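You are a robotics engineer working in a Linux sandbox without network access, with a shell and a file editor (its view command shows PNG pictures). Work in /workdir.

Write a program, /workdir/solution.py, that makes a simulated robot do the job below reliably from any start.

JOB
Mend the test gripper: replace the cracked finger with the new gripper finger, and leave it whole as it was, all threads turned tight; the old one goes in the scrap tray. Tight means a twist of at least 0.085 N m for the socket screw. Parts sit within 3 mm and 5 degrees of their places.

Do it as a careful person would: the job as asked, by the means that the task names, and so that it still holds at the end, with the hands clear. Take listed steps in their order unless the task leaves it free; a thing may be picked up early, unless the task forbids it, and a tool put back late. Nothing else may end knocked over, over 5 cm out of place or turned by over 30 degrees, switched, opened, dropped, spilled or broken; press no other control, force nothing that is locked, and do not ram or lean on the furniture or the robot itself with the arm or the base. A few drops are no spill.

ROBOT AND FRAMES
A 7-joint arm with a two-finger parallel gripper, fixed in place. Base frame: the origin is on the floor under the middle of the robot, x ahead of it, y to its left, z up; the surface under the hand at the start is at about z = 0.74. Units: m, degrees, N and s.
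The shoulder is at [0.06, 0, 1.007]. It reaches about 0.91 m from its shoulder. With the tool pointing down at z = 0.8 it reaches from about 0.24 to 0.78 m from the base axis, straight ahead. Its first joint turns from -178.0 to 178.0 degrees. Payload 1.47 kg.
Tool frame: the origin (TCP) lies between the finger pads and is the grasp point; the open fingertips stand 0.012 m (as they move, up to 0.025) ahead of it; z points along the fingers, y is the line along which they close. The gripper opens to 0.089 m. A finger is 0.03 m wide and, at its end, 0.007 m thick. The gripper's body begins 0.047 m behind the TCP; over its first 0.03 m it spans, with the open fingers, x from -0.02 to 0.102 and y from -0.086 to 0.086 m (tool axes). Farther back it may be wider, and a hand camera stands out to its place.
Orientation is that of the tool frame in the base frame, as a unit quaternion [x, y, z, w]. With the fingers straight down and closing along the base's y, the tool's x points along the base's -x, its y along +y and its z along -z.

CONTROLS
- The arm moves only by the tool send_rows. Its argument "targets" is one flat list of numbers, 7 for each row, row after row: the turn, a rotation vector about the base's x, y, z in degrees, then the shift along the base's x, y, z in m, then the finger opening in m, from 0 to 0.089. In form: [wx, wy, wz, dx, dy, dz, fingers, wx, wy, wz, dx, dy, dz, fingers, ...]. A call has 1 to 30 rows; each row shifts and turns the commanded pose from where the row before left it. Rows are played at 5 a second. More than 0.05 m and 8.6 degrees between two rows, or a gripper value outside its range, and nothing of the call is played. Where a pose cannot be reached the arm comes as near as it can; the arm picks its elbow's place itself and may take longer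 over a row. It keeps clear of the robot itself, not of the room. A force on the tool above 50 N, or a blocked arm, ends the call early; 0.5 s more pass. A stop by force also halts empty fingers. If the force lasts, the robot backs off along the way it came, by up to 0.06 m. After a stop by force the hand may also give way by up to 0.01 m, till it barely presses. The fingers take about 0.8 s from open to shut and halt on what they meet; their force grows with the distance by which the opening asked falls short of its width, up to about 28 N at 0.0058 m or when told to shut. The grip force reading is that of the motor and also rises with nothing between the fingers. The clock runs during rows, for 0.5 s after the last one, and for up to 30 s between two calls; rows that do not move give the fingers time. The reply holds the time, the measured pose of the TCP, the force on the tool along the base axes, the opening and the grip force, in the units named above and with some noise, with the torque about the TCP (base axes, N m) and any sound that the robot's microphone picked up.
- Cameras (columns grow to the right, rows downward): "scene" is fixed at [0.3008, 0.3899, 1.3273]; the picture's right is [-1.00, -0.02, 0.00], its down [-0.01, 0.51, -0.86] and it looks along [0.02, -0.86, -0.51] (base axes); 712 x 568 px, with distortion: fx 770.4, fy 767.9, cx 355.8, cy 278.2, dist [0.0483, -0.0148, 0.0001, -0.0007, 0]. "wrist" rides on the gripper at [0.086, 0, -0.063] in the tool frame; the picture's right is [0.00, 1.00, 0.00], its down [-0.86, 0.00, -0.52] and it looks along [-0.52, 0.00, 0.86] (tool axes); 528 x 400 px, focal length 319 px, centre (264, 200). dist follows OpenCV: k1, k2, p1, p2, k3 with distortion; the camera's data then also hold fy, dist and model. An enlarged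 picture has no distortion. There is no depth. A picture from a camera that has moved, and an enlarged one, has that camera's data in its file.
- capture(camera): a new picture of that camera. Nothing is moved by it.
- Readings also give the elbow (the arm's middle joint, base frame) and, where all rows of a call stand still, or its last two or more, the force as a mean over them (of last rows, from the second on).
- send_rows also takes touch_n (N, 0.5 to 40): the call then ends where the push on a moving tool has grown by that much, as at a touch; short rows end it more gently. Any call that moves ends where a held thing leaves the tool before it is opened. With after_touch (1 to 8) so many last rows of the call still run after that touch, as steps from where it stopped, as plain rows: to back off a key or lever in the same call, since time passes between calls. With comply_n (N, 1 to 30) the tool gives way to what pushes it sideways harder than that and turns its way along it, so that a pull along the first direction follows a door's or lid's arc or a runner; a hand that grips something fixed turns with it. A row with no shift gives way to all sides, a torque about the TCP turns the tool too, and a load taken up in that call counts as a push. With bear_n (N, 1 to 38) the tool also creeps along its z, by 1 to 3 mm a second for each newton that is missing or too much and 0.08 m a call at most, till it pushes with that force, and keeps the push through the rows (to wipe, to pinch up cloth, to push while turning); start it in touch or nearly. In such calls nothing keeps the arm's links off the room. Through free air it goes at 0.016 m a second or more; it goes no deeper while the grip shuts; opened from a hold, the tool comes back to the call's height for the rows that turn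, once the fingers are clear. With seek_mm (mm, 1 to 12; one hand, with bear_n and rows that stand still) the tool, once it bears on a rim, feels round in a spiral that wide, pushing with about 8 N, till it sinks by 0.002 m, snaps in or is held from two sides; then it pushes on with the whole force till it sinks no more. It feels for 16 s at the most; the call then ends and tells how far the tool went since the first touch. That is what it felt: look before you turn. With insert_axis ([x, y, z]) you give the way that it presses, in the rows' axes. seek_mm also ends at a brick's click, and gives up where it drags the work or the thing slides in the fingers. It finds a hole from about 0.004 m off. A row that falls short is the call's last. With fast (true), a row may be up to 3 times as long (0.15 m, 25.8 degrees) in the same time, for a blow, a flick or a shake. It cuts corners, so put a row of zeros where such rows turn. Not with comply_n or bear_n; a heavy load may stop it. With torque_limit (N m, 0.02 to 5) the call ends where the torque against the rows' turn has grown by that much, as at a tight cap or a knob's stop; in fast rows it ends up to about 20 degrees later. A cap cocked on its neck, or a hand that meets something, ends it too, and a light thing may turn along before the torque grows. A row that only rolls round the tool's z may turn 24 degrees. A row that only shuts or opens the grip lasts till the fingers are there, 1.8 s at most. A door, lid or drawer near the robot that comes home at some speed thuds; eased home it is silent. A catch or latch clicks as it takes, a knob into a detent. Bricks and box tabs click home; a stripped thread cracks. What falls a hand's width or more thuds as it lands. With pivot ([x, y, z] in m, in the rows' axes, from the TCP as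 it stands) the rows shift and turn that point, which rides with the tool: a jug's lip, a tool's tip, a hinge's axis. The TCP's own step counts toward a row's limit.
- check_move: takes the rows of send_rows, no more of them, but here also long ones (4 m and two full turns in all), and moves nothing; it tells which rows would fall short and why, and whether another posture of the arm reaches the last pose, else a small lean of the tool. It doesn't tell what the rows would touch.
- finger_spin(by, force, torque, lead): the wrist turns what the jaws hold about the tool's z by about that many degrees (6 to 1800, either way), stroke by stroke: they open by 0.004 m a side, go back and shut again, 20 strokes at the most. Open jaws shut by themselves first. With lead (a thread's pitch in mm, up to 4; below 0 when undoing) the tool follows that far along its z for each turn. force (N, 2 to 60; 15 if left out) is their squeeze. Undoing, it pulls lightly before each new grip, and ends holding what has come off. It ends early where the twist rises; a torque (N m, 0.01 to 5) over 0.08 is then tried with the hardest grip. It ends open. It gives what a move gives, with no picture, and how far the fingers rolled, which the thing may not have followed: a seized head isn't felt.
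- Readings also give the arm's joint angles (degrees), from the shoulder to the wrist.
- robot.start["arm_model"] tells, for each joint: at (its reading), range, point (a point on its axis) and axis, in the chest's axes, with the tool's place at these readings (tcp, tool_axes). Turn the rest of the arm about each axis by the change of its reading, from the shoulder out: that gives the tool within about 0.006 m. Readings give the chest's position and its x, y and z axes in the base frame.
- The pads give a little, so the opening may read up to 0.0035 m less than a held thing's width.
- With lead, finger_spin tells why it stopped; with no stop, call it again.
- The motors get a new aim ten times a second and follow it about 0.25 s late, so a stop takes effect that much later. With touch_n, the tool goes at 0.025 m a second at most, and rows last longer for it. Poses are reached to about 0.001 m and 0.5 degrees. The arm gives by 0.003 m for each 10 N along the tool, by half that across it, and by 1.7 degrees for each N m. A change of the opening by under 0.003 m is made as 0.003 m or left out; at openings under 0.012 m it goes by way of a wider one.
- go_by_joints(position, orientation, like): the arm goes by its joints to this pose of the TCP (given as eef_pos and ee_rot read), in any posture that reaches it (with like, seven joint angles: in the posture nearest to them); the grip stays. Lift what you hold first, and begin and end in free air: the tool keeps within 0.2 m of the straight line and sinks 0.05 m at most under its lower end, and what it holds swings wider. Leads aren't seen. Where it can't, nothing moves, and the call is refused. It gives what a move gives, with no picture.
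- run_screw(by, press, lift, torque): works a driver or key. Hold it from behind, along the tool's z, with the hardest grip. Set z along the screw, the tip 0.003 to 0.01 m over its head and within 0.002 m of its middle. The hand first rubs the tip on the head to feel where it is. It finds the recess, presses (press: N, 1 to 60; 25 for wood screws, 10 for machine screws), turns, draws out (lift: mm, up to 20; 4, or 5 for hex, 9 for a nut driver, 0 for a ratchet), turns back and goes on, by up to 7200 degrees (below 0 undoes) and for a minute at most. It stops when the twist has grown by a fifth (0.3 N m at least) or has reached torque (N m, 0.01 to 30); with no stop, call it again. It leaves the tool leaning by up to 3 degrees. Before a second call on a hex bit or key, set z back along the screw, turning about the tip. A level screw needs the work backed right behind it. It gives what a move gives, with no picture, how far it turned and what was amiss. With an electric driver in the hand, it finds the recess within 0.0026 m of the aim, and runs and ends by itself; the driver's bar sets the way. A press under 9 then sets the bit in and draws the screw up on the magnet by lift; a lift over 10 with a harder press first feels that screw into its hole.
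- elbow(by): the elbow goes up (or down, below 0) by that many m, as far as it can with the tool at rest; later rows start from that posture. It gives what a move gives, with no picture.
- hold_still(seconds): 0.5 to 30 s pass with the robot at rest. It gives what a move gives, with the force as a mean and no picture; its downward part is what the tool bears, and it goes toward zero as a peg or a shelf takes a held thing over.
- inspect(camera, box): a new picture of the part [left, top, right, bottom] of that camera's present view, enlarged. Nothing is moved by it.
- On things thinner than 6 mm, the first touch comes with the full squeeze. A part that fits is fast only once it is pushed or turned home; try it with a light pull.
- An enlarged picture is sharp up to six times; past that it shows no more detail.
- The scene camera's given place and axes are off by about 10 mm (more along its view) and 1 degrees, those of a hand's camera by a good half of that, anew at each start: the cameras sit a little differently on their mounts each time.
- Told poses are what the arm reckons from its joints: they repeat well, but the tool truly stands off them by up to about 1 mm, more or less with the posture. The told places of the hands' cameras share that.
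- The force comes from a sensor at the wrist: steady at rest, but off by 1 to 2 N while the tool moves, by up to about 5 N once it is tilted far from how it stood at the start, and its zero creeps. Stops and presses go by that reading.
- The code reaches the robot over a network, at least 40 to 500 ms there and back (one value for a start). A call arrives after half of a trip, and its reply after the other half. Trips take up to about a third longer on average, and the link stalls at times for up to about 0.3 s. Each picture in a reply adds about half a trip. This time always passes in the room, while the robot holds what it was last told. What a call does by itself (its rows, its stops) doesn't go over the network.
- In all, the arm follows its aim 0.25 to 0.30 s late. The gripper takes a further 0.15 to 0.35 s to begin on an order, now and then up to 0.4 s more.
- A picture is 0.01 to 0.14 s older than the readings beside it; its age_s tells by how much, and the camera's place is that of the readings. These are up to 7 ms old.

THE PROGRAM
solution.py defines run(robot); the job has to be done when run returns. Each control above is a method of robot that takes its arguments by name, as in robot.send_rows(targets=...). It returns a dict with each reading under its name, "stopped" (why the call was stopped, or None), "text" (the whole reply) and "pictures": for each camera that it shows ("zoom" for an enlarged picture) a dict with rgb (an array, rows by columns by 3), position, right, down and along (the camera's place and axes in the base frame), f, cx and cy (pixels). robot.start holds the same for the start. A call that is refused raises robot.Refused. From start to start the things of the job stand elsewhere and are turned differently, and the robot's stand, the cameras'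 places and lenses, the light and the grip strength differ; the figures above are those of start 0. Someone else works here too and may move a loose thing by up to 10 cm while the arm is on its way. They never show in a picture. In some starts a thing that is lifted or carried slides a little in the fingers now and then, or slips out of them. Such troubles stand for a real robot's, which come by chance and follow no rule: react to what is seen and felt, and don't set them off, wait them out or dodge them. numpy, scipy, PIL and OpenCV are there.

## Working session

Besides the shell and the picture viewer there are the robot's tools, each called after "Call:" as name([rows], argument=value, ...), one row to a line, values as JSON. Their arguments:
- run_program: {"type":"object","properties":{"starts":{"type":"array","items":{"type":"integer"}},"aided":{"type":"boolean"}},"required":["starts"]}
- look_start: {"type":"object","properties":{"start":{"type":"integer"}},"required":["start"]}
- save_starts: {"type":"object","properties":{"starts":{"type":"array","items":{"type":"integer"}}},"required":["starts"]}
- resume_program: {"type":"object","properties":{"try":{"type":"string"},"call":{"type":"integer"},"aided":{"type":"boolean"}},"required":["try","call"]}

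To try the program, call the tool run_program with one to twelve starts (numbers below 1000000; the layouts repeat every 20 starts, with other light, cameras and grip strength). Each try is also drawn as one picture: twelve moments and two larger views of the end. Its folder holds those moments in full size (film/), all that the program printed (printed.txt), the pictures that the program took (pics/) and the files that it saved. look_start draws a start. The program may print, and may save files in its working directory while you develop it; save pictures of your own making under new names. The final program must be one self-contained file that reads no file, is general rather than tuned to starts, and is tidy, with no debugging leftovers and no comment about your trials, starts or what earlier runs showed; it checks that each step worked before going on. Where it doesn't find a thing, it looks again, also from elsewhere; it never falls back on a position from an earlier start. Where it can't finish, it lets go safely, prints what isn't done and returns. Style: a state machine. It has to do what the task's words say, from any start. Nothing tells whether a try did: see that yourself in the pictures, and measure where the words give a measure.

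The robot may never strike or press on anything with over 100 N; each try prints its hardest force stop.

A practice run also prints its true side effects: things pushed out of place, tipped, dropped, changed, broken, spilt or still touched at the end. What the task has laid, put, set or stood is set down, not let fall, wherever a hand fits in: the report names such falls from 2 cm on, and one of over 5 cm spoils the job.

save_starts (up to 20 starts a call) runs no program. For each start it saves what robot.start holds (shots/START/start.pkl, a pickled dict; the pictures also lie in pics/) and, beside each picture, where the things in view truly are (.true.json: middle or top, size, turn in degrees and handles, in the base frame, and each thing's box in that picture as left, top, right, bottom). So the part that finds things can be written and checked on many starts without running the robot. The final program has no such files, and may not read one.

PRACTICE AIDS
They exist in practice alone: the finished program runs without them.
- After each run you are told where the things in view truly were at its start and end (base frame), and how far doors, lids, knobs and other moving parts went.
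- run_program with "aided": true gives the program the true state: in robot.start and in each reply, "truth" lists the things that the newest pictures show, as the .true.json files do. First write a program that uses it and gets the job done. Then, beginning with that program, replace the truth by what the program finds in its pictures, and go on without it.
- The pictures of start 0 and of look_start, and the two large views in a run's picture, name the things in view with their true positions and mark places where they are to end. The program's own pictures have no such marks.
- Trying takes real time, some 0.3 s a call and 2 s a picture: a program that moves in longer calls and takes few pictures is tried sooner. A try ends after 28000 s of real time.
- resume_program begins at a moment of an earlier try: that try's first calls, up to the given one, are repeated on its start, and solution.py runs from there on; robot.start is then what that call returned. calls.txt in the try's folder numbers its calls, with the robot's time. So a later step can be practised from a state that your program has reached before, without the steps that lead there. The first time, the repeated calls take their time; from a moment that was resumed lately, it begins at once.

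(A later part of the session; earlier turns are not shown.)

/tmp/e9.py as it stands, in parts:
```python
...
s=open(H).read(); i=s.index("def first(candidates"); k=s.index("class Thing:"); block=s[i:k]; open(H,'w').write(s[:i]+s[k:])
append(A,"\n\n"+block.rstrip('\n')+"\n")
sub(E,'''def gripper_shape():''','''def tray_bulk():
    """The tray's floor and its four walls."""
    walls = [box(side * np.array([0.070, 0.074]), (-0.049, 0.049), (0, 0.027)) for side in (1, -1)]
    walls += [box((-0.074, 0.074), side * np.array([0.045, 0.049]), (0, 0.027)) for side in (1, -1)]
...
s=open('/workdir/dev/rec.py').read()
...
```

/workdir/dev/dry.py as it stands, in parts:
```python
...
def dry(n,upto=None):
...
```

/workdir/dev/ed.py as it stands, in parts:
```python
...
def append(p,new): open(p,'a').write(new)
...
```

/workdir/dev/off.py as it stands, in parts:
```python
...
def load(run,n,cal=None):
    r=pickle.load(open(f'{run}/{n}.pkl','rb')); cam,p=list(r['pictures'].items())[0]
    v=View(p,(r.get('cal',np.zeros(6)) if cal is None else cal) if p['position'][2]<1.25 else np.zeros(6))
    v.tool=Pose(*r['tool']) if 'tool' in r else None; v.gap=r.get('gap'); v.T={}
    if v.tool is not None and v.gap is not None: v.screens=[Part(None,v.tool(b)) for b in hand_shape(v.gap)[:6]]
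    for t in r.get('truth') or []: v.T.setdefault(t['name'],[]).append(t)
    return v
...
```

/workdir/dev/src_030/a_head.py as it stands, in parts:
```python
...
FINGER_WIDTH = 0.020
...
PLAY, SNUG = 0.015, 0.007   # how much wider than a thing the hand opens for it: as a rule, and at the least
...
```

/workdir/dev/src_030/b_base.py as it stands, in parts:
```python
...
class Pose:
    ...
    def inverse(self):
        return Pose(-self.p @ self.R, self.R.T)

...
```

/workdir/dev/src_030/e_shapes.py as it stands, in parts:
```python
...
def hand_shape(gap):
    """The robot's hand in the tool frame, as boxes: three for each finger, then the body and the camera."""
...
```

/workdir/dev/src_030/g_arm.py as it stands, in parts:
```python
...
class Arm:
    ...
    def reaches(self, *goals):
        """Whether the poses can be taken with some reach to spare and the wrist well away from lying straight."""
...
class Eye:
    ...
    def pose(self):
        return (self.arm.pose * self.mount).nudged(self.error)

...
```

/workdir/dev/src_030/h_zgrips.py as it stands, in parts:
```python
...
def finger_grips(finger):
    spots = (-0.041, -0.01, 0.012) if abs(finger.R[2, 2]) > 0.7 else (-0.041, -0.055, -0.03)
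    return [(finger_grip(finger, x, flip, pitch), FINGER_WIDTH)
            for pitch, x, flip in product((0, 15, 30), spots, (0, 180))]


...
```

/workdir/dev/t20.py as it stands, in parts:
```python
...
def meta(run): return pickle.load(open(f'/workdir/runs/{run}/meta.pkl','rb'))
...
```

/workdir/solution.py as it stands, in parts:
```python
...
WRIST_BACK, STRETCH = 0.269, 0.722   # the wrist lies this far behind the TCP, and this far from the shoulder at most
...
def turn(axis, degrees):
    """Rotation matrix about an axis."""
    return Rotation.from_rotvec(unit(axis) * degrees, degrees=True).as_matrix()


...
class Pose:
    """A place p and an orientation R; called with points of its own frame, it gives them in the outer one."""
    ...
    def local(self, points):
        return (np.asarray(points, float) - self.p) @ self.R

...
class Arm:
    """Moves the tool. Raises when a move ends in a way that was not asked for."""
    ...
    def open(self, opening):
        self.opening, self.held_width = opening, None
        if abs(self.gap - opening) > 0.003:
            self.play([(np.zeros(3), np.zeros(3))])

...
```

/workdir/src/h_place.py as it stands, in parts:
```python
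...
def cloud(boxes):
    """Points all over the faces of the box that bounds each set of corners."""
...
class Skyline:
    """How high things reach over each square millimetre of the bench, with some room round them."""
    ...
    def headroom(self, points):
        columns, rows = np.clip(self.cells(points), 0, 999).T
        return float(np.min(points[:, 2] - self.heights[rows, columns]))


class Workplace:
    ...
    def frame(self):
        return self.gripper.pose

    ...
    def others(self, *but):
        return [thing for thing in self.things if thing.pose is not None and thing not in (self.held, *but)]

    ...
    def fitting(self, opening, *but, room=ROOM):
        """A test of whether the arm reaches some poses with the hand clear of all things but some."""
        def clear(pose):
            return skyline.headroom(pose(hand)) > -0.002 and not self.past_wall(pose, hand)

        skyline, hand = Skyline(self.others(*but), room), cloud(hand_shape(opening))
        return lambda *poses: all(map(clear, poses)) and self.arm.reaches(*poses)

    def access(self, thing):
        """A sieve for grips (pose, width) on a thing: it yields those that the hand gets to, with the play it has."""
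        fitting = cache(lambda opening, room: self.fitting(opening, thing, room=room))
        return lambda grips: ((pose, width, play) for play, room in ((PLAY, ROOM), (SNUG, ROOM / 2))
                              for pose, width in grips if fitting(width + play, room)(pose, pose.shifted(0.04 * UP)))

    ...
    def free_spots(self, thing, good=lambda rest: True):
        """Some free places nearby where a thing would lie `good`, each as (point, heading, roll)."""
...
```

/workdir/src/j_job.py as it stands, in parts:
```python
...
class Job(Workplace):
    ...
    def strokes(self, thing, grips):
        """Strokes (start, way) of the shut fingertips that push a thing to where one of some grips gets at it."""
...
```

Call:
run_program(starts=[103,107,5,45,65,96,97,98,122,125,112,115], aided=false)

```text
start 103: the program ran to its end; ended at 947 s after 538 calls; force stops 0; side effects: none; picture: runs/036_start103/film.png
truly, at the start (base frame, m): gripper finger middle [0.458, 0.197, 0.75], turned 26.0 degrees; socket screw middle [0.497, 0.407, 0.773], turned -45.0 degrees; socket screw middle [0.479, 0.388, 0.773], turned -45.0 degrees; cracked finger middle [0.46, 0.373, 0.778], turned -45.0 degrees; scrap top [0.329, 0.527, 0.744], turned -45.0 degrees; motor driver middle [0.11, 0.583, 0.753], turned -45.0 degrees; plug-in relay middle [0.187, 0.619, 0.758], turned -45.0 degrees; motor driver middle [0.06, 0.633, 0.755], turned -45.0 degrees; plug-in relay middle [0.235, 0.667, 0.758], turned -45.0 degrees; motor driver middle [0.011, 0.682, 0.753], turned -45.0 degrees; scrap tray middle [0.329, 0.527, 0.754], turned -45.0 degrees; processor card middle [0.3, 0.722, 0.776], turned -45.0 degrees; card stand middle [0.302, 0.723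, 0.748], turned -45.0 degrees
truly, at the end (base frame, m): gripper finger middle [0.46, 0.373, 0.778], turned -45.0 degrees; socket screw middle [0.497, 0.407, 0.773], turned -124.0 degrees; socket screw middle [0.479, 0.388, 0.773], turned -12.0 degrees; cracked finger middle [0.33, 0.529, 0.754], turned -45.0 degrees; scrap top [0.329, 0.527, 0.744], turned -45.0 degrees; tool block middle [0.628, 0.29, 0.756], turned -34.0 degrees; scrap tray middle [0.329, 0.527, 0.754], turned -45.0 degrees; leaflet middle [0.61, 0.662, 0.873], turned -42.0 degrees
undo: it slipped out of the fingers
done
t 947.2 calls 538

start 107: the program ran to its end; ended at 757 s after 443 calls; force stops 0; side effects: none; picture: runs/036_start107/film.png
truly, at the start (base frame, m): gripper finger middle [0.118, -0.479, 0.75], turned -153.0 degrees; socket screw middle [0.3, -0.462, 0.773], turned -135.0 degrees; socket screw middle [0.282, -0.443, 0.773], turned -135.0 degrees; cracked finger middle [0.267, -0.425, 0.778], turned -135.0 degrees; scrap top [0.421, -0.294, 0.744], turned -135.0 degrees; plug-in relay middle [0.513, -0.152, 0.758], turned -135.0 degrees; motor driver middle [0.477, -0.074, 0.753], turned -135.0 degrees; plug-in relay middle [0.561, -0.2, 0.758], turned -135.0 degrees; motor driver middle [0.527, -0.025, 0.755], turned -135.0 degrees; scrap tray middle [0.421, -0.294, 0.754], turned -135.0 degrees; processor card middle [0.615, -0.265, 0.776], turned -135.0 degrees; card stand middle [0.617, -0.267, 0.748], turned -135.0 degrees; motor driver middle [0.576, 0.025, 0.753], turned -135.0 degrees; motor driver middle [0.626, 0.074, 0.755], turned -135.0 degrees
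truly, at the end (base frame, m): gripper finger middle [0.267, -0.425, 0.778], turned -135.0 degrees; socket screw middle [0.3, -0.462, 0.773], turned 73.0 degrees; socket screw middle [0.282, -0.443, 0.773], turned 137.0 degrees; cracked finger middle [0.421, -0.294, 0.754], turned -135.0 degrees; scrap top [0.421, -0.294, 0.744], turned -135.0 degrees; hex key middle [0.224, -0.644, 0.797], turned 62.0 degrees; scrap tray middle [0.421, -0.294, 0.754], turned -135.0 degrees; tool block middle [0.237, -0.622, 0.756], turned -118.0 degrees; leaflet middle [0.575, -0.56, 0.873], turned -143.0 degrees; plug-in relay middle [0.513, -0.152, 0.758], turned -135.0 degrees
done
t 756.6 calls 443

start 5: the program ran to its end; ended at 1112 s after 604 calls; force stops 0; side effects: none; picture: runs/036_start5/film.png
truly, at the start (base frame, m): gripper finger middle [0.475, 0.235, 0.75], turned -126.0 degrees; socket screw middle [0.426, 0.407, 0.773], turned -45.0 degrees; socket screw middle [0.408, 0.388, 0.773], turned -45.0 degrees; cracked finger middle [0.389, 0.373, 0.778], turned -45.0 degrees; scrap top [0.258, 0.527, 0.744], turned -45.0 degrees; hex key middle [0.536, 0.279, 0.797], turned -41.0 degrees; tool block middle [0.517, 0.297, 0.756], turned -41.0 degrees; leaflet middle [0.646, 0.539, 0.873], turned -43.0 degrees
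truly, at the end (base frame, m): gripper finger middle [0.39, 0.373, 0.778], turned -44.0 degrees; socket screw middle [0.426, 0.407, 0.773], turned -146.0 degrees; socket screw middle [0.408, 0.388, 0.773], turned -134.0 degrees; cracked finger middle [0.258, 0.527, 0.754], turned -46.0 degrees; scrap top [0.258, 0.527, 0.744], turned -45.0 degrees; hex key middle [0.536, 0.279, 0.797], turned 138.0 degrees; tool block middle [0.517, 0.297, 0.756], turned -42.0 degrees; scrap tray middle [0.258, 0.527, 0.754], turned -45.0 degrees; leaflet middle [0.646, 0.539, 0.873], turned -43.0 degrees
turn_new: it slipped out of the fingers
insert_screw: it slipped out of the fingers
fetch_stray: it slipped out of the fingers
fetch_stray: stopped in row 14: the arm was blocked (forearm on something outside); the commanded pose is now the measured one
insert_screw: the front screw did not go into the new finger
check_thing: stopped in row 22: the arm was blocked (forearm on something outside); the commanded pose is now the measured one
done
t 1112.1 calls 604

start 45: the program ran to its end; ended at 885 s after 515 calls; force stops 0; side effects: none; picture: runs/036_start45/film.png
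truly, at the start (base frame, m): gripper finger middle [0.475, 0.235, 0.75], turned -126.0 degrees; socket screw middle [0.426, 0.407, 0.773], turned -45.0 degrees; socket screw middle [0.408, 0.388, 0.773], turned -45.0 degrees; cracked finger middle [0.389, 0.373, 0.778], turned -45.0 degrees; scrap top [0.258, 0.527, 0.744], turned -45.0 degrees; scrap tray middle [0.258, 0.527, 0.754], turned -45.0 degrees; plug-in relay middle [0.117, 0.619, 0.758], turned -45.0 degrees; plug-in relay middle [0.165, 0.667, 0.758], turned -45.0 degrees; hex key middle [0.536, 0.279, 0.797], turned -41.0 degrees; processor card middle [0.229, 0.722, 0.776], turned -45.0 degrees; tool block middle [0.517, 0.297, 0.756], turned -41.0 degrees; card stand middle [0.231, 0.723, 0.748], turned -45.0 degrees
truly, at the end (base frame, m): gripper finger middle [0.39, 0.373, 0.778], turned -45.0 degrees; socket screw middle [0.426, 0.407, 0.773], turned 148.0 degrees; socket screw middle [0.408, 0.388, 0.773], turned 166.0 degrees; cracked finger middle [0.259, 0.528, 0.754], turned -45.0 degrees; scrap top [0.258, 0.527, 0.744], turned -45.0 degrees; hex key middle [0.538, 0.279, 0.797], turned -41.0 degrees; tool block middle [0.517, 0.297, 0.756], turned -42.0 degrees; scrap tray middle [0.258, 0.527, 0.754], turned -45.0 degrees; leaflet middle [0.646, 0.539, 0.873], turned -43.0 degrees
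turn_new: it slipped out of the fingers
done
t 884.8 calls 515

start 65: the program ran to its end; ended at 921 s after 553 calls; force stops 0; side effects: none; picture: runs/036_start65/film.png
truly, at the start (base frame, m): gripper finger middle [0.475, 0.235, 0.75], turned -126.0 degrees; socket screw middle [0.426, 0.407, 0.773], turned -45.0 degrees; socket screw middle [0.408, 0.388, 0.773], turned -45.0 degrees; cracked finger middle [0.389, 0.373, 0.778], turned -45.0 degrees; scrap top [0.258, 0.527, 0.744], turned -45.0 degrees; scrap tray middle [0.258, 0.527, 0.754], turned -45.0 degrees; plug-in relay middle [0.117, 0.619, 0.758], turned -45.0 degrees; plug-in relay middle [0.165, 0.667, 0.758], turned -45.0 degrees; hex key middle [0.536, 0.279, 0.797], turned -41.0 degrees; processor card middle [0.229, 0.722, 0.776], turned -45.0 degrees; tool block middle [0.517, 0.297, 0.756], turned -41.0 degrees
truly, at the end (base frame, m): gripper finger middle [0.389, 0.373, 0.778], turned -45.0 degrees; socket screw middle [0.426, 0.407, 0.773], turned 161.0 degrees; socket screw middle [0.408, 0.388, 0.773], turned 142.0 degrees; cracked finger middle [0.258, 0.529, 0.754], turned -45.0 degrees; scrap top [0.258, 0.527, 0.744], turned -45.0 degrees; hex key middle [0.536, 0.28, 0.797], turned 138.0 degrees; tool block middle [0.517, 0.297, 0.756], turned -42.0 degrees; scrap tray middle [0.258, 0.527, 0.754], turned -45.0 degrees; leaflet middle [0.646, 0.539, 0.873], turned -43.0 degrees
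turn_new: it slipped out of the fingers
undo: the key did not go into the rear screw
done
t 921.3 calls 553

start 96: the program ran to its end; ended at 822 s after 472 calls; force stops 0; side effects: none; picture: runs/036_start96/film.png
truly, at the start (base frame, m): gripper finger middle [0.412, -0.358, 0.75], turned 2.0 degrees; socket screw middle [0.489, -0.164, 0.773], turned -90.0 degrees; socket screw middle [0.463, -0.164, 0.773], turned -90.0 degrees; cracked finger middle [0.439, -0.161, 0.778], turned -90.0 degrees; scrap top [0.455, 0.04, 0.744], turned -90.0 degrees; plug-in relay middle [0.42, 0.205, 0.758], turned -90.0 degrees; plug-in relay middle [0.488, 0.205, 0.758], turned -90.0 degrees; processor card middle [0.572, 0.198, 0.776], turned -90.0 degrees; motor driver middle [0.34, 0.235, 0.753], turned -90.0 degrees; motor driver middle [0.34, 0.305, 0.755], turned -90.0 degrees; scrap tray middle [0.455, 0.04, 0.754], turned -90.0 degrees; card stand middle [0.575, 0.198, 0.748], turned -90.0 degrees; motor driver middle [0.34, 0.375, 0.753], turned -90.0 degrees; leaflet middle [0.759, 0.41, 0.873], turned -90.0 degrees
truly, at the end (base frame, m): gripper finger middle [0.439, -0.162, 0.778], turned -90.0 degrees; socket screw middle [0.489, -0.164, 0.773], turned 136.0 degrees; socket screw middle [0.463, -0.164, 0.773], turned 166.0 degrees; cracked finger middle [0.457, 0.041, 0.754], turned -91.0 degrees; scrap top [0.455, 0.04, 0.744], turned -90.0 degrees; scrap tray middle [0.455, 0.04, 0.754], turned -90.0 degrees; leaflet middle [0.765, -0.062, 0.873], turned -84.0 degrees; plug-in relay middle [0.42, 0.205, 0.758], turned -90.0 degrees
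done
t 822.3 calls 472

start 97: the program ran to its end; ended at 945 s after 485 calls; force stops 0; side effects: none; picture: runs/036_start97/film.png
truly, at the start (base frame, m): gripper finger middle [0.38, -0.199, 0.75], turned -119.0 degrees; socket screw middle [0.539, -0.014, 0.773], turned -90.0 degrees; socket screw middle [0.513, -0.014, 0.773], turned -90.0 degrees; cracked finger middle [0.489, -0.011, 0.778], turned -90.0 degrees; scrap top [0.505, 0.19, 0.744], turned -90.0 degrees; hex key middle [0.624, -0.189, 0.797], turned -91.0 degrees; tool block middle [0.626, -0.163, 0.756], turned -91.0 degrees
truly, at the end (base frame, m): gripper finger middle [0.489, -0.012, 0.778], turned -90.0 degrees; socket screw middle [0.539, -0.014, 0.773], turned 146.0 degrees; socket screw middle [0.513, -0.014, 0.773], turned -168.0 degrees; cracked finger middle [0.507, 0.19, 0.754], turned 89.0 degrees; scrap top [0.505, 0.19, 0.744], turned -90.0 degrees; hex key middle [0.625, -0.189, 0.797], turned 88.0 degrees; scrap tray middle [0.505, 0.19, 0.754], turned -90.0 degrees; tool block middle [0.626, -0.163, 0.756], turned -92.0 degrees; leaflet middle [0.829, -0.002, 0.873], turned -85.0 degrees; plug-in relay middle [0.47, 0.355, 0.758], turned -90.0 degrees
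scrap_old: it slipped out of the fingers
check_thing: the cracked finger is not where it seemed to be
done
t 945.0 calls 485

start 98: the program ran to its end; ended at 853 s after 502 calls; force stops 0; side effects: none; picture: runs/036_start98/film.png
truly, at the start (base frame, m): gripper finger middle [0.404, -0.292, 0.75], turned -139.0 degrees; socket screw middle [0.489, -0.164, 0.773], turned -90.0 degrees; socket screw middle [0.463, -0.164, 0.773], turned -90.0 degrees; cracked finger middle [0.439, -0.161, 0.778], turned -90.0 degrees; scrap top [0.455, 0.04, 0.744], turned -90.0 degrees; leaflet middle [0.751, -0.103, 0.873], turned -100.0 degrees; scrap tray middle [0.455, 0.04, 0.754], turned -90.0 degrees; processor card middle [0.572, 0.198, 0.776], turned -90.0 degrees; plug-in relay middle [0.488, 0.205, 0.758], turned -90.0 degrees; card stand middle [0.575, 0.198, 0.748], turned -90.0 degrees; plug-in relay middle [0.42, 0.205, 0.758], turned -90.0 degrees; hex key middle [0.524, -0.367, 0.797], turned -78.0 degrees; tool block middle [0.521, -0.341, 0.756], turned -78.0 degrees; motor driver middle [0.34, 0.235, 0.753], turned -90.0 degrees
truly, at the end (base frame, m): gripper finger middle [0.439, -0.161, 0.778], turned -90.0 degrees; socket screw middle [0.489, -0.164, 0.773], turned 129.0 degrees; socket screw middle [0.463, -0.164, 0.773], turned 120.0 degrees; cracked finger middle [0.457, 0.042, 0.754], turned -90.0 degrees; scrap top [0.455, 0.04, 0.744], turned -90.0 degrees; hex key middle [0.525, -0.365, 0.797], turned -78.0 degrees; tool block middle [0.52, -0.341, 0.756], turned -78.0 degrees; scrap tray middle [0.455, 0.04, 0.754], turned -90.0 degrees; leaflet middle [0.751, -0.103, 0.873], turned -100.0 degrees
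undo: the key did not go into the front screw
done
t 852.7 calls 502

start 122: the program ran to its end; ended at 851 s after 470 calls; force stops 0; side effects: none; picture: runs/036_start122/film.png
truly, at the start (base frame, m): gripper finger middle [0.43, 0.16, 0.75], turned 113.0 degrees; socket screw middle [0.426, 0.336, 0.773], turned -45.0 degrees; socket screw middle [0.408, 0.317, 0.773], turned -45.0 degrees; cracked finger middle [0.389, 0.302, 0.778], turned -45.0 degrees; scrap top [0.258, 0.456, 0.744], turned -45.0 degrees; scrap tray middle [0.258, 0.456, 0.754], turned -45.0 degrees; hex key middle [0.572, 0.228, 0.797], turned -14.0 degrees; tool block middle [0.548, 0.235, 0.756], turned -14.0 degrees; leaflet middle [0.618, 0.587, 0.873], turned -44.0 degrees; processor card middle [0.229, 0.651, 0.776], turned -45.0 degrees; plug-in relay middle [0.165, 0.596, 0.758], turned -45.0 degrees; plug-in relay middle [0.117, 0.548, 0.758], turned -45.0 degrees; card stand middle [0.231, 0.653, 0.748], turned -45.0 degrees
truly, at the end (base frame, m): gripper finger middle [0.389, 0.302, 0.778], turned -45.0 degrees; socket screw middle [0.426, 0.336, 0.773], turned -163.0 degrees; socket screw middle [0.408, 0.317, 0.773], turned -103.0 degrees; cracked finger middle [0.26, 0.458, 0.754], turned -45.0 degrees; scrap top [0.258, 0.456, 0.744], turned -45.0 degrees; hex key middle [0.572, 0.229, 0.797], turned 165.0 degrees; tool block middle [0.547, 0.235, 0.756], turned -15.0 degrees; scrap tray middle [0.258, 0.456, 0.754], turned -45.0 degrees; leaflet middle [0.618, 0.587, 0.873], turned -44.0 degrees
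turn_new: the fingers did not get hold of the new finger
done
t 850.5 calls 470

start 125: the program ran to its end; ended at 859 s after 505 calls; force stops 0; side effects: none; picture: runs/036_start125/film.png
truly, at the start (base frame, m): gripper finger middle [0.475, 0.235, 0.75], turned -126.0 degrees; socket screw middle [0.426, 0.407, 0.773], turned -45.0 degrees; socket screw middle [0.408, 0.388, 0.773], turned -45.0 degrees; cracked finger middle [0.389, 0.373, 0.778], turned -45.0 degrees; scrap top [0.258, 0.527, 0.744], turned -45.0 degrees; motor driver middle [0.039, 0.583, 0.753], turned -45.0 degrees; plug-in relay middle [0.117, 0.619, 0.758], turned -45.0 degrees; scrap tray middle [0.258, 0.527, 0.754], turned -45.0 degrees; motor driver middle [-0.011, 0.633, 0.755], turned -45.0 degrees; plug-in relay middle [0.165, 0.667, 0.758], turned -45.0 degrees
truly, at the end (base frame, m): gripper finger middle [0.39, 0.373, 0.778], turned -44.0 degrees; socket screw middle [0.426, 0.407, 0.773], turned -147.0 degrees; socket screw middle [0.408, 0.388, 0.773], turned 143.0 degrees; cracked finger middle [0.26, 0.529, 0.754], turned -44.0 degrees; scrap top [0.258, 0.527, 0.744], turned -45.0 degrees; hex key middle [0.535, 0.28, 0.797], turned -42.0 degrees; tool block middle [0.517, 0.297, 0.756], turned -42.0 degrees; scrap tray middle [0.258, 0.527, 0.754], turned -45.0 degrees; leaflet middle [0.646, 0.539, 0.873], turned -43.0 degrees
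done
t 858.8 calls 505

start 112: the program ran to its end; ended at 853 s after 489 calls; force stops 0; side effects: none; picture: runs/036_start112/film.png
truly, at the start (base frame, m): gripper finger middle [0.339, 0.273, 0.75], turned 27.0 degrees; socket screw middle [0.462, 0.371, 0.773], turned -45.0 degrees; socket screw middle [0.443, 0.353, 0.773], turned -45.0 degrees; cracked finger middle [0.425, 0.338, 0.778], turned -45.0 degrees; scrap top [0.293, 0.491, 0.744], turned -45.0 degrees; hex key middle [0.567, 0.189, 0.797], turned -15.0 degrees; tool block middle [0.542, 0.198, 0.756], turned -15.0 degrees
truly, at the end (base frame, m): gripper finger middle [0.424, 0.337, 0.778], turned -45.0 degrees; socket screw middle [0.462, 0.371, 0.773], turned -162.0 degrees; socket screw middle [0.443, 0.353, 0.773], turned 145.0 degrees; cracked finger middle [0.296, 0.492, 0.754], turned -45.0 degrees; scrap top [0.293, 0.491, 0.744], turned -45.0 degrees; hex key middle [0.566, 0.19, 0.797], turned -16.0 degrees; tool block middle [0.542, 0.197, 0.756], turned -16.0 degrees; scrap tray middle [0.293, 0.491, 0.754], turned -45.0 degrees; leaflet middle [0.61, 0.624, 0.873], turned -30.0 degrees
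undo: the key did not go into the front screw
done
t 852.7 calls 489

start 115: the program ran to its end; ended at 721 s after 332 calls; force stops 0; side effects: none; picture: runs/036_start115/film.png
truly, at the start (base frame, m): gripper finger middle [0.548, 0.119, 0.75], turned -86.0 degrees; socket screw middle [0.568, 0.336, 0.773], turned -45.0 degrees; socket screw middle [0.549, 0.317, 0.773], turned -45.0 degrees; cracked finger middle [0.531, 0.302, 0.778], turned -45.0 degrees; scrap top [0.4, 0.456, 0.744], turned -45.0 degrees; hex key middle [0.664, 0.152, 0.797], turned -48.0 degrees; tool block middle [0.648, 0.173, 0.756], turned -48.0 degrees
truly, at the end (base frame, m): gripper finger middle [0.603, 0.135, 0.752], turned 105.0 degrees; socket screw middle [0.585, 0.182, 0.749], turned 123.0 degrees; socket screw middle [0.595, 0.158, 0.749], turned 123.0 degrees; cracked finger middle [0.401, 0.458, 0.754], turned -46.0 degrees; scrap top [0.4, 0.456, 0.744], turned -45.0 degrees; hex key middle [0.665, 0.154, 0.797], turned 131.0 degrees; tool block middle [0.647, 0.172, 0.756], turned -49.0 degrees; scrap tray middle [0.4, 0.456, 0.754], turned -45.0 degrees
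fit_new: it slipped out of the fingers
check_thing: the new finger is not where it seemed to be
check_thing: the new finger is not where it seemed to be
fetch_new: the hand could not get at the new finger
fetch_new: the hand could not get at the new finger
fetch_new: the hand could not get at the new finger
fetch_new: the hand could not get at the new finger
fetch_new: the hand could not get at the new finger
fetch_new: the hand could not get at the new finger
fetch_new: the hand could not get at the new finger
fetch_new: the hand could not get at the new finger
fetch_new: the hand could not get at the new finger
fetch_new: the hand could not get at the new finger
not done: the new finger is not fitted
not done: the front screw is not tight in the new finger
not done: the rear screw is not tight in the new finger
t 720.9 calls 332
```

```bash
cd /workdir; sed -n '/FIT_NEW/,$p' runs/036_start115/notes.txt | cut -c1-170 | head -24; grep -n -B5 'forearm' runs/036_start5/notes.txt | cut -c1-150; grep -l "blocked" runs/0*/notes.txt; python3 - <<'E'
import json,pickle,numpy as np
exec(open('/workdir/solution.py').read().split('# ====')[0])
L=[json.loads(l) for l in open('runs/036_start5/log.jsonl')]
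F=Pose(*pickle.load(open('runs/036_start5/meta.pkl','rb'))['looks'][-1]['frame'])
for i,e in enumerate(L):
    if 'forearm' in (e['reply'].get('stopped') or ''):
        for e in (L[i-2],L[i-1],e):
            r=e['reply']
            if 'eef_pos' in r:
                P=Pose(r['eef_pos'],Rotation.from_quat(r['ee_rot']).as_matrix())
                print(e['n'],e['call'],np.round(F.local(P.p),3),'wrist',np.round(F.local(P(0,0,-WRIST_BACK)),3),'elbow',np.round(F.local(r['elbow']),3),r['joint angles'])
print('shoulder',F.local([0.06,0,1.007]))
E
```

```text
[291 t528] FIT_NEW
[292 t530] !! Dropped it slipped out of the fingers q0.91 s0.99
[292 t530] CHECK_THING
[298 t540]    spot the new finger [-104.1, -166.2, 9.0] y73 n1
[303 t550] !! Trouble the new finger is not where it seemed to be q0.56 s0.85
[303 t550] CHECK_THING
[307 t588]    spot the new finger [-108.1, -178.0, 6.0] y57 n12
[313 t600] !! Trouble the new finger is not where it seemed to be q0.51 s0.64
[313 t600] CHECK_THING
[317 t638]    spot the new finger [-96.3, -156.8, 38.0] y63 n24
[322 t649]    locate the new finger mid [-108.4, -164.6, 11.8] up [-0.01, 0.98, -0.19] y62.6 q0.82
[322 t649]    new_place astray
[322 t649] CHECK_THING
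[326 t686]    locate the front screw mid [-94.2, -145.0, 8.6] up [0.08, 0.97, -0.22] y59.1 q0.84
[326 t686]    screw_place new finger
[326 t686] CHECK_THING
[330 t696]    locate the rear screw mid [-84.0, -121.0, 9.4] up [0.08, 0.97, -0.22] y59.8 q0.76
[330 t696]    screw_place new finger
[330 t696] FETCH_NEW
[330 t696] !! Trouble the hand could not get at the new finger q0.76 s0.65
[330 t696] FETCH_NEW
[330 t696] !! Trouble the hand could not get at the new finger q0.76 s0.65
[330 t696] FETCH_NEW
[330 t696] !! Trouble the hand could not get at the new finger q0.76 s0.65
97-[281 t534]    lay [-170.0, 20.4, 2.9] y-180
98-[281 t534] CHECK_THING
99-[286 t542]    locate the front screw mid [-170.1, 10.4, 4.0] up [-0.0, -0.99, 0.16] y179.7 q0.87
100-[286 t542]    screw_place astray
101-[286 t542] FETCH_STRAY
102:[288 t548] !! Bumped stopped in row 14: the arm was blocked (forearm on something outside); the commanded pose is now the measured one q0.87 s0.82
--
135-[355 t680]    confirm the new finger [-147.8, -227.9, 0.0] y179.6 q0.97
136-[356 t680]    fit_held [2.4, -0.3, 36.6] was [2.0, -0.0, 36.5] lean [2.0, -0.0] q0.76 
137-[359 t685]    probe -13.4
138-[360 t685]    confirm the new finger [-147.8, -227.9, 0.0] y179.6 q0.86
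139-[362 t688] CHECK_THING
140:[366 t700] !! Bumped stopped in row 22: the arm was blocked (forearm on something outside); the commanded pose is now the measured one q0.86 s0.82
runs/016_start17/notes.txt
runs/016_start9/notes.txt
runs/018_start41/notes.txt
runs/036_start5/notes.txt
287 send_rows [-0.173 -0.006  0.135] wrist [-0.174 -0.005  0.404] elbow [-0.546 -0.066  0.562] [79.1, -15.2, -30.7, 147.1, -10.8, 46.4, -52.9]
288 send_rows [-0.17  -0.012  0.076] wrist [-0.186 -0.228  0.236] elbow [-0.486 -0.189  0.512] [134.8, -29.5, -113.4, 142.0, 31.2, 49.5, -133.9]
364 send_rows [-0.153 -0.175  0.135] wrist [-0.139 -0.085  0.388] elbow [-0.508 -0.052  0.562] [74.5, -5.6, -42.0, 139.2, -32.3, 48.4, 108.1]
366 send_rows [-0.169 -0.231  0.147] wrist [-0.172 -0.229  0.416] elbow [-0.57  -0.175  0.522] [101.7, -31.1, -81.0, 133.5, -37.4, 57.2, -28.3]
shoulder [-0.53390593 -0.02595366  0.267     ]
```

View /workdir/runs/036_start115/film.png

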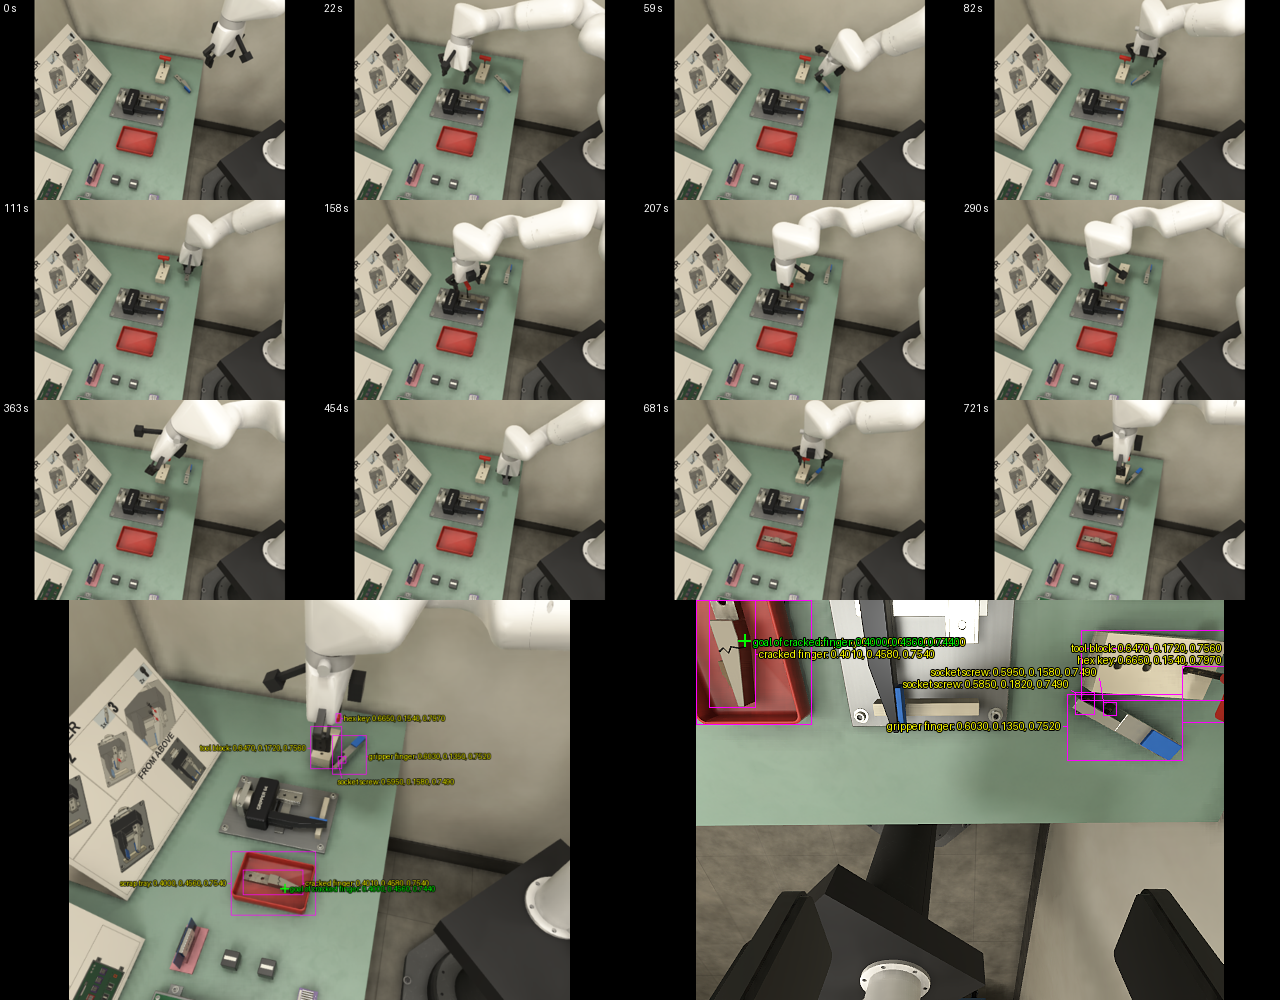

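```bash
cd /workdir; export OMP_NUM_THREADS=1; cat > dev/fore.py <<'E'
# forearm corner's distance to the wall side, at the ends of calls
import json,pickle,sys,glob
exec(open('/workdir/solution.py').read().split('# ====')[0])
class Rb: start=pickle.load(open('/workdir/shots/0/start.pkl','rb'))
arm=Arm(Rb)
def corner(angles):
    link,axes=Pose(np.zeros(3),np.eye(3)),[]
    for (point,axis,zero),angle in zip(arm.joints,angles):
        axes.append((link(point),link.R@axis)); s=turn(axis,angle-zero); link=link*Pose(point-s@point,s)
    e=axes[3][0]; p,a=axes[4]; return p+a*((e-p)@a),e,axes[5][0]
if __name__=='__main__':
  rows=[]
  for d in sum((sorted(glob.glob(f'/workdir/runs/{p}_*')) for p in sys.argv[1:]),[]):
    try: F=Pose(*pickle.load(open(d+'/meta.pkl','rb'))['looks'][-1]['frame'])
    except Exception: continue
    best=[]
    for l in open(d+'/log.jsonl'):
        e=json.loads(l); r=e['reply']
        if 'joint angles' in r:
            c,el,w=map(F.local,corner(r['joint angles'])); blocked='blocked' in (r['stopped'] or '')
            row=(round(c[1],3),d[14:],e['n'],e['tag'],np.round(c,2).tolist(),'elb',round(el[1],2),'wr',round(w[1],2),'q3',r['joint angles'][2],'BLOCKED '+r['stopped'][38:60] if blocked else '')
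            if blocked: print(*row)
            best.append(row)
    rows.append(min(best))
  rows.sort(); print(np.round(np.percentile([r[0] for r in rows],[5,10,25,50,75]),3))
  for r in rows[:12]: print(*r)
E
python3 dev/fore.py 016 018 023 024 025 029 030 036
```

```text
-0.258 016_start17 235 take_key [-0.55, -0.26, 0.5] elb -0.2 wr -0.16 q3 -58.4 BLOCKED  the commanded pose is
-0.08 016_start9 127 fetch_stray [-0.34, -0.08, 0.46] elb -0.03 wr -0.26 q3 1.5 BLOCKED (hand on something out
-0.014 018_start41 510 stow_key [-0.36, -0.01, 0.43] elb -0.01 wr -0.23 q3 -10.3 BLOCKED  (hand on something ou
-0.022 018_start41 511 stow_key [-0.36, -0.02, 0.42] elb -0.01 wr -0.24 q3 -9.6 BLOCKED  the commanded pose is
-0.024 018_start41 512 stow_key [-0.37, -0.02, 0.41] elb -0.01 wr -0.24 q3 -8.4 BLOCKED (hand on something out
-0.026 018_start41 513 stow_key [-0.37, -0.03, 0.41] elb -0.02 wr -0.24 q3 -7.4 BLOCKED (hand on something out
-0.027 018_start41 514 stow_key [-0.37, -0.03, 0.41] elb -0.02 wr -0.24 q3 -7.2 BLOCKED (hand on something out
-0.028 018_start41 515 stow_key [-0.37, -0.03, 0.41] elb -0.02 wr -0.24 q3 -6.5 BLOCKED (hand on something out
-0.03 018_start41 516 stow_key [-0.37, -0.03, 0.41] elb -0.02 wr -0.24 q3 -5.7 BLOCKED (hand on something out
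-0.031 018_start41 517 stow_key [-0.37, -0.03, 0.41] elb -0.02 wr -0.24 q3 -4.8 BLOCKED (hand on something out
-0.032 018_start41 518 stow_key [-0.37, -0.03, 0.41] elb -0.02 wr -0.24 q3 -4.1 BLOCKED (hand on something out
-0.034 018_start41 519 stow_key [-0.37, -0.03, 0.4] elb -0.02 wr -0.24 q3 -3.7 BLOCKED (hand on something out
-0.234 036_start5 288 fetch_stray [-0.43, -0.23, 0.54] elb -0.19 wr -0.17 q3 -113.4 BLOCKED  (forearm on something
-0.222 036_start5 366 check_thing [-0.54, -0.22, 0.57] elb -0.17 wr -0.23 q3 -81.0 BLOCKED  (forearm on something
[-0.205 -0.18  -0.141 -0.079 -0.01 ]
-0.285 016_start17 257 undo [-0.3, -0.28, 0.41] elb -0.23 wr -0.05 q3 -82.6 
-0.234 036_start5 288 fetch_stray [-0.43, -0.23, 0.54] elb -0.19 wr -0.17 q3 -113.4 BLOCKED  (forearm on something
-0.219 016_start5 56 check_thing [-0.56, -0.22, 0.58] elb -0.18 wr -0.16 q3 -60.9 
-0.209 018_start17 2 find_gripper [-0.42, -0.21, 0.56] elb -0.17 wr -0.05 q3 -61.8 
-0.208 024_start17 2 find_gripper [-0.42, -0.21, 0.56] elb -0.17 wr -0.05 q3 -61.9 
-0.203 036_start65 324 check_thing [-0.53, -0.2, 0.58] elb -0.16 wr -0.2 q3 -77.5 
-0.202 016_start2 58 fetch_stray [-0.44, -0.2, 0.53] elb -0.15 wr -0.11 q3 -94.3 
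-0.199 023_start65 272 check_thing [-0.49, -0.2, 0.59] elb -0.16 wr -0.23 q3 -92.1 
-0.195 025_start88 2 find_gripper [-0.43, -0.19, 0.54] elb -0.15 wr -0.03 q3 -49.6 
-0.185 016_start0 364 tighten [-0.4, -0.19, 0.38] elb -0.12 wr -0.04 q3 -83.5 
-0.169 025_start85 158 undo [-0.33, -0.17, 0.55] elb -0.14 wr -0.04 q3 61.2 
-0.169 036_start125 183 undo [-0.33, -0.17, 0.54] elb -0.14 wr -0.03 q3 61.6 
```

```bash
cd /workdir; export OMP_NUM_THREADS=1; cat > dev/t27.py <<'E'
exec(open('/workdir/dev/fore.py').read().split("if __name__")[0])
rows={}
for d in sorted(glob.glob('/workdir/runs/02[0-9]_*')+glob.glob('/workdir/runs/030_*')+glob.glob('/workdir/runs/036_*')):
    try: F=Pose(*pickle.load(open(d+'/meta.pkl','rb'))['looks'][-1]['frame']); L=[json.loads(l) for l,_ in zip(open(d+'/log.jsonl'),range(9))]
    except Exception: continue
    L=[e for e in L if e['tag']=='find_gripper' and 'joint angles' in e['reply']]
    if not L: continue
    e=min(L,key=lambda e:F.local(corner(e['reply']['joint angles'])[0])[1]); c=F.local(corner(e['reply']['joint angles'])[0])
    rows[d.split('start')[1]]=(round(c[1],3),d[14:],e['n'],e['call'],e['reply']['joint angles'],np.round(np.array(e['args'].get('targets',[0]*7)[3:6])*20@F.R,2).tolist(),round(F.local([0.06,0,1])[1],2))
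for r in sorted(rows.values())[:8]: print(*r)
print(len(rows))
for n in (17,8,5,0,2): print(n,pickle.load(open(f'/workdir/shots/{n}/start.pkl','rb'))['joint angles'])
E
python3 dev/t27.py
cat > dev/t28.py <<'E'
src=open('/workdir/dev/dry.py').read().rsplit('for n in',1)[0]; exec(src)
import io,contextlib
with contextlib.redirect_stdout(io.StringIO()): j,bot=dry(15,'take_new')
m=pickle.load(open('/workdir/runs/036_start115/meta.pkl','rb')); F=Pose(*m['looks'][-1]['frame'])
new=j.new; new.pose=j.frame*F.inverse()*Pose(*[f for f in m['fits'] if f['n']==322][-1]['pose']); new.place='astray'
print(np.round(j.frame.local(j.block.pose.p),3),j.block.pose.yaw-j.frame.yaw,np.round(j.frame.local(new.pose(new.corners)).min(0),4))
g=finger_grips(new.pose); print(len(list(j.access(new)(g))))
sk=Skyline(j.others(new),0.002); hand=cloud(hand_shape(0.027))
print([(round(sk.headroom(p(hand))*1000),int(j.arm.reaches(p))) for p,_ in g])
print(len(list(j.strokes(new,g))))
fits=j.fitting(FINGER_WIDTH+PLAY,new); print(len(j.free_spots(new,partial(j.handy,fits))))
E
python3 dev/t28.py
```

```text
-0.208 024_start17 2 send_rows [84.2, -41.7, -61.9, 108.3, -36.0, 93.4, -152.8] [0.06, -0.05, -0.01] 0.02
-0.195 025_start88 2 send_rows [72.0, -51.9, -49.6, 118.7, -37.3, 98.6, -150.6] [0.02, -0.09, 0.02] 0.06
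-0.144 023_start77 2 send_rows [72.7, -29.5, -59.0, 109.5, -24.9, 87.0, -161.3] [0.09, -0.09, 0.01] 0.01
-0.121 024_start76 2 send_rows [69.4, -56.4, -57.0, 110.2, -45.6, 103.4, -164.6] [-0.0, -0.25, 0.03] 0.17
-0.078 036_start96 2 send_rows [61.2, -48.5, -54.6, 114.2, -38.0, 97.0, -167.4] [-0.02, -0.33, 0.07] 0.17
-0.057 036_start125 4 send_rows [61.6, -17.9, -16.1, 131.4, -8.8, 38.1, 6.3] [0.0, 0.0, -0.15] -0.03
-0.042 036_start65 4 send_rows [57.7, -18.8, -7.8, 132.6, -8.3, 38.4, 10.9] [0.0, -0.0, -0.15] -0.03
-0.036 030_start105 4 send_rows [51.5, -19.1, -5.5, 133.0, -1.3, 38.1, -1.2] [-0.0, -0.0, -0.15] -0.02
63
17 [78.8, -46.0, -48.7, 117.5, -33.0, 95.5, -143.3]
8 [-105.7, -66.0, 42.9, 119.9, 42.2, 112.1, 113.8]
5 [42.1, -7.5, -15.3, 112.6, -2.1, 74.6, -152.5]
0 [-50.3, -14.5, -1.4, 112.5, -0.4, 82.0, 128.3]
2 [65.4, -15.8, -31.1, 119.8, -8.4, 74.0, -142.4]
[-0.048 -0.171  0.   ] -93.00000000000001 [-0.1431 -0.2261 -0.0027]
0
[(-52, 1), (-52, 1), (-52, 1), (-52, 1), (-52, 1), (-52, 1), (-50, 1), (-49, 1), (-47, 1), (-53, 1), (-53, 1), (-46, 1), (-46, 1), (-43, 1), (6, 1), (-50, 1), (-52, 1), (-15, 1)]
0
69
```

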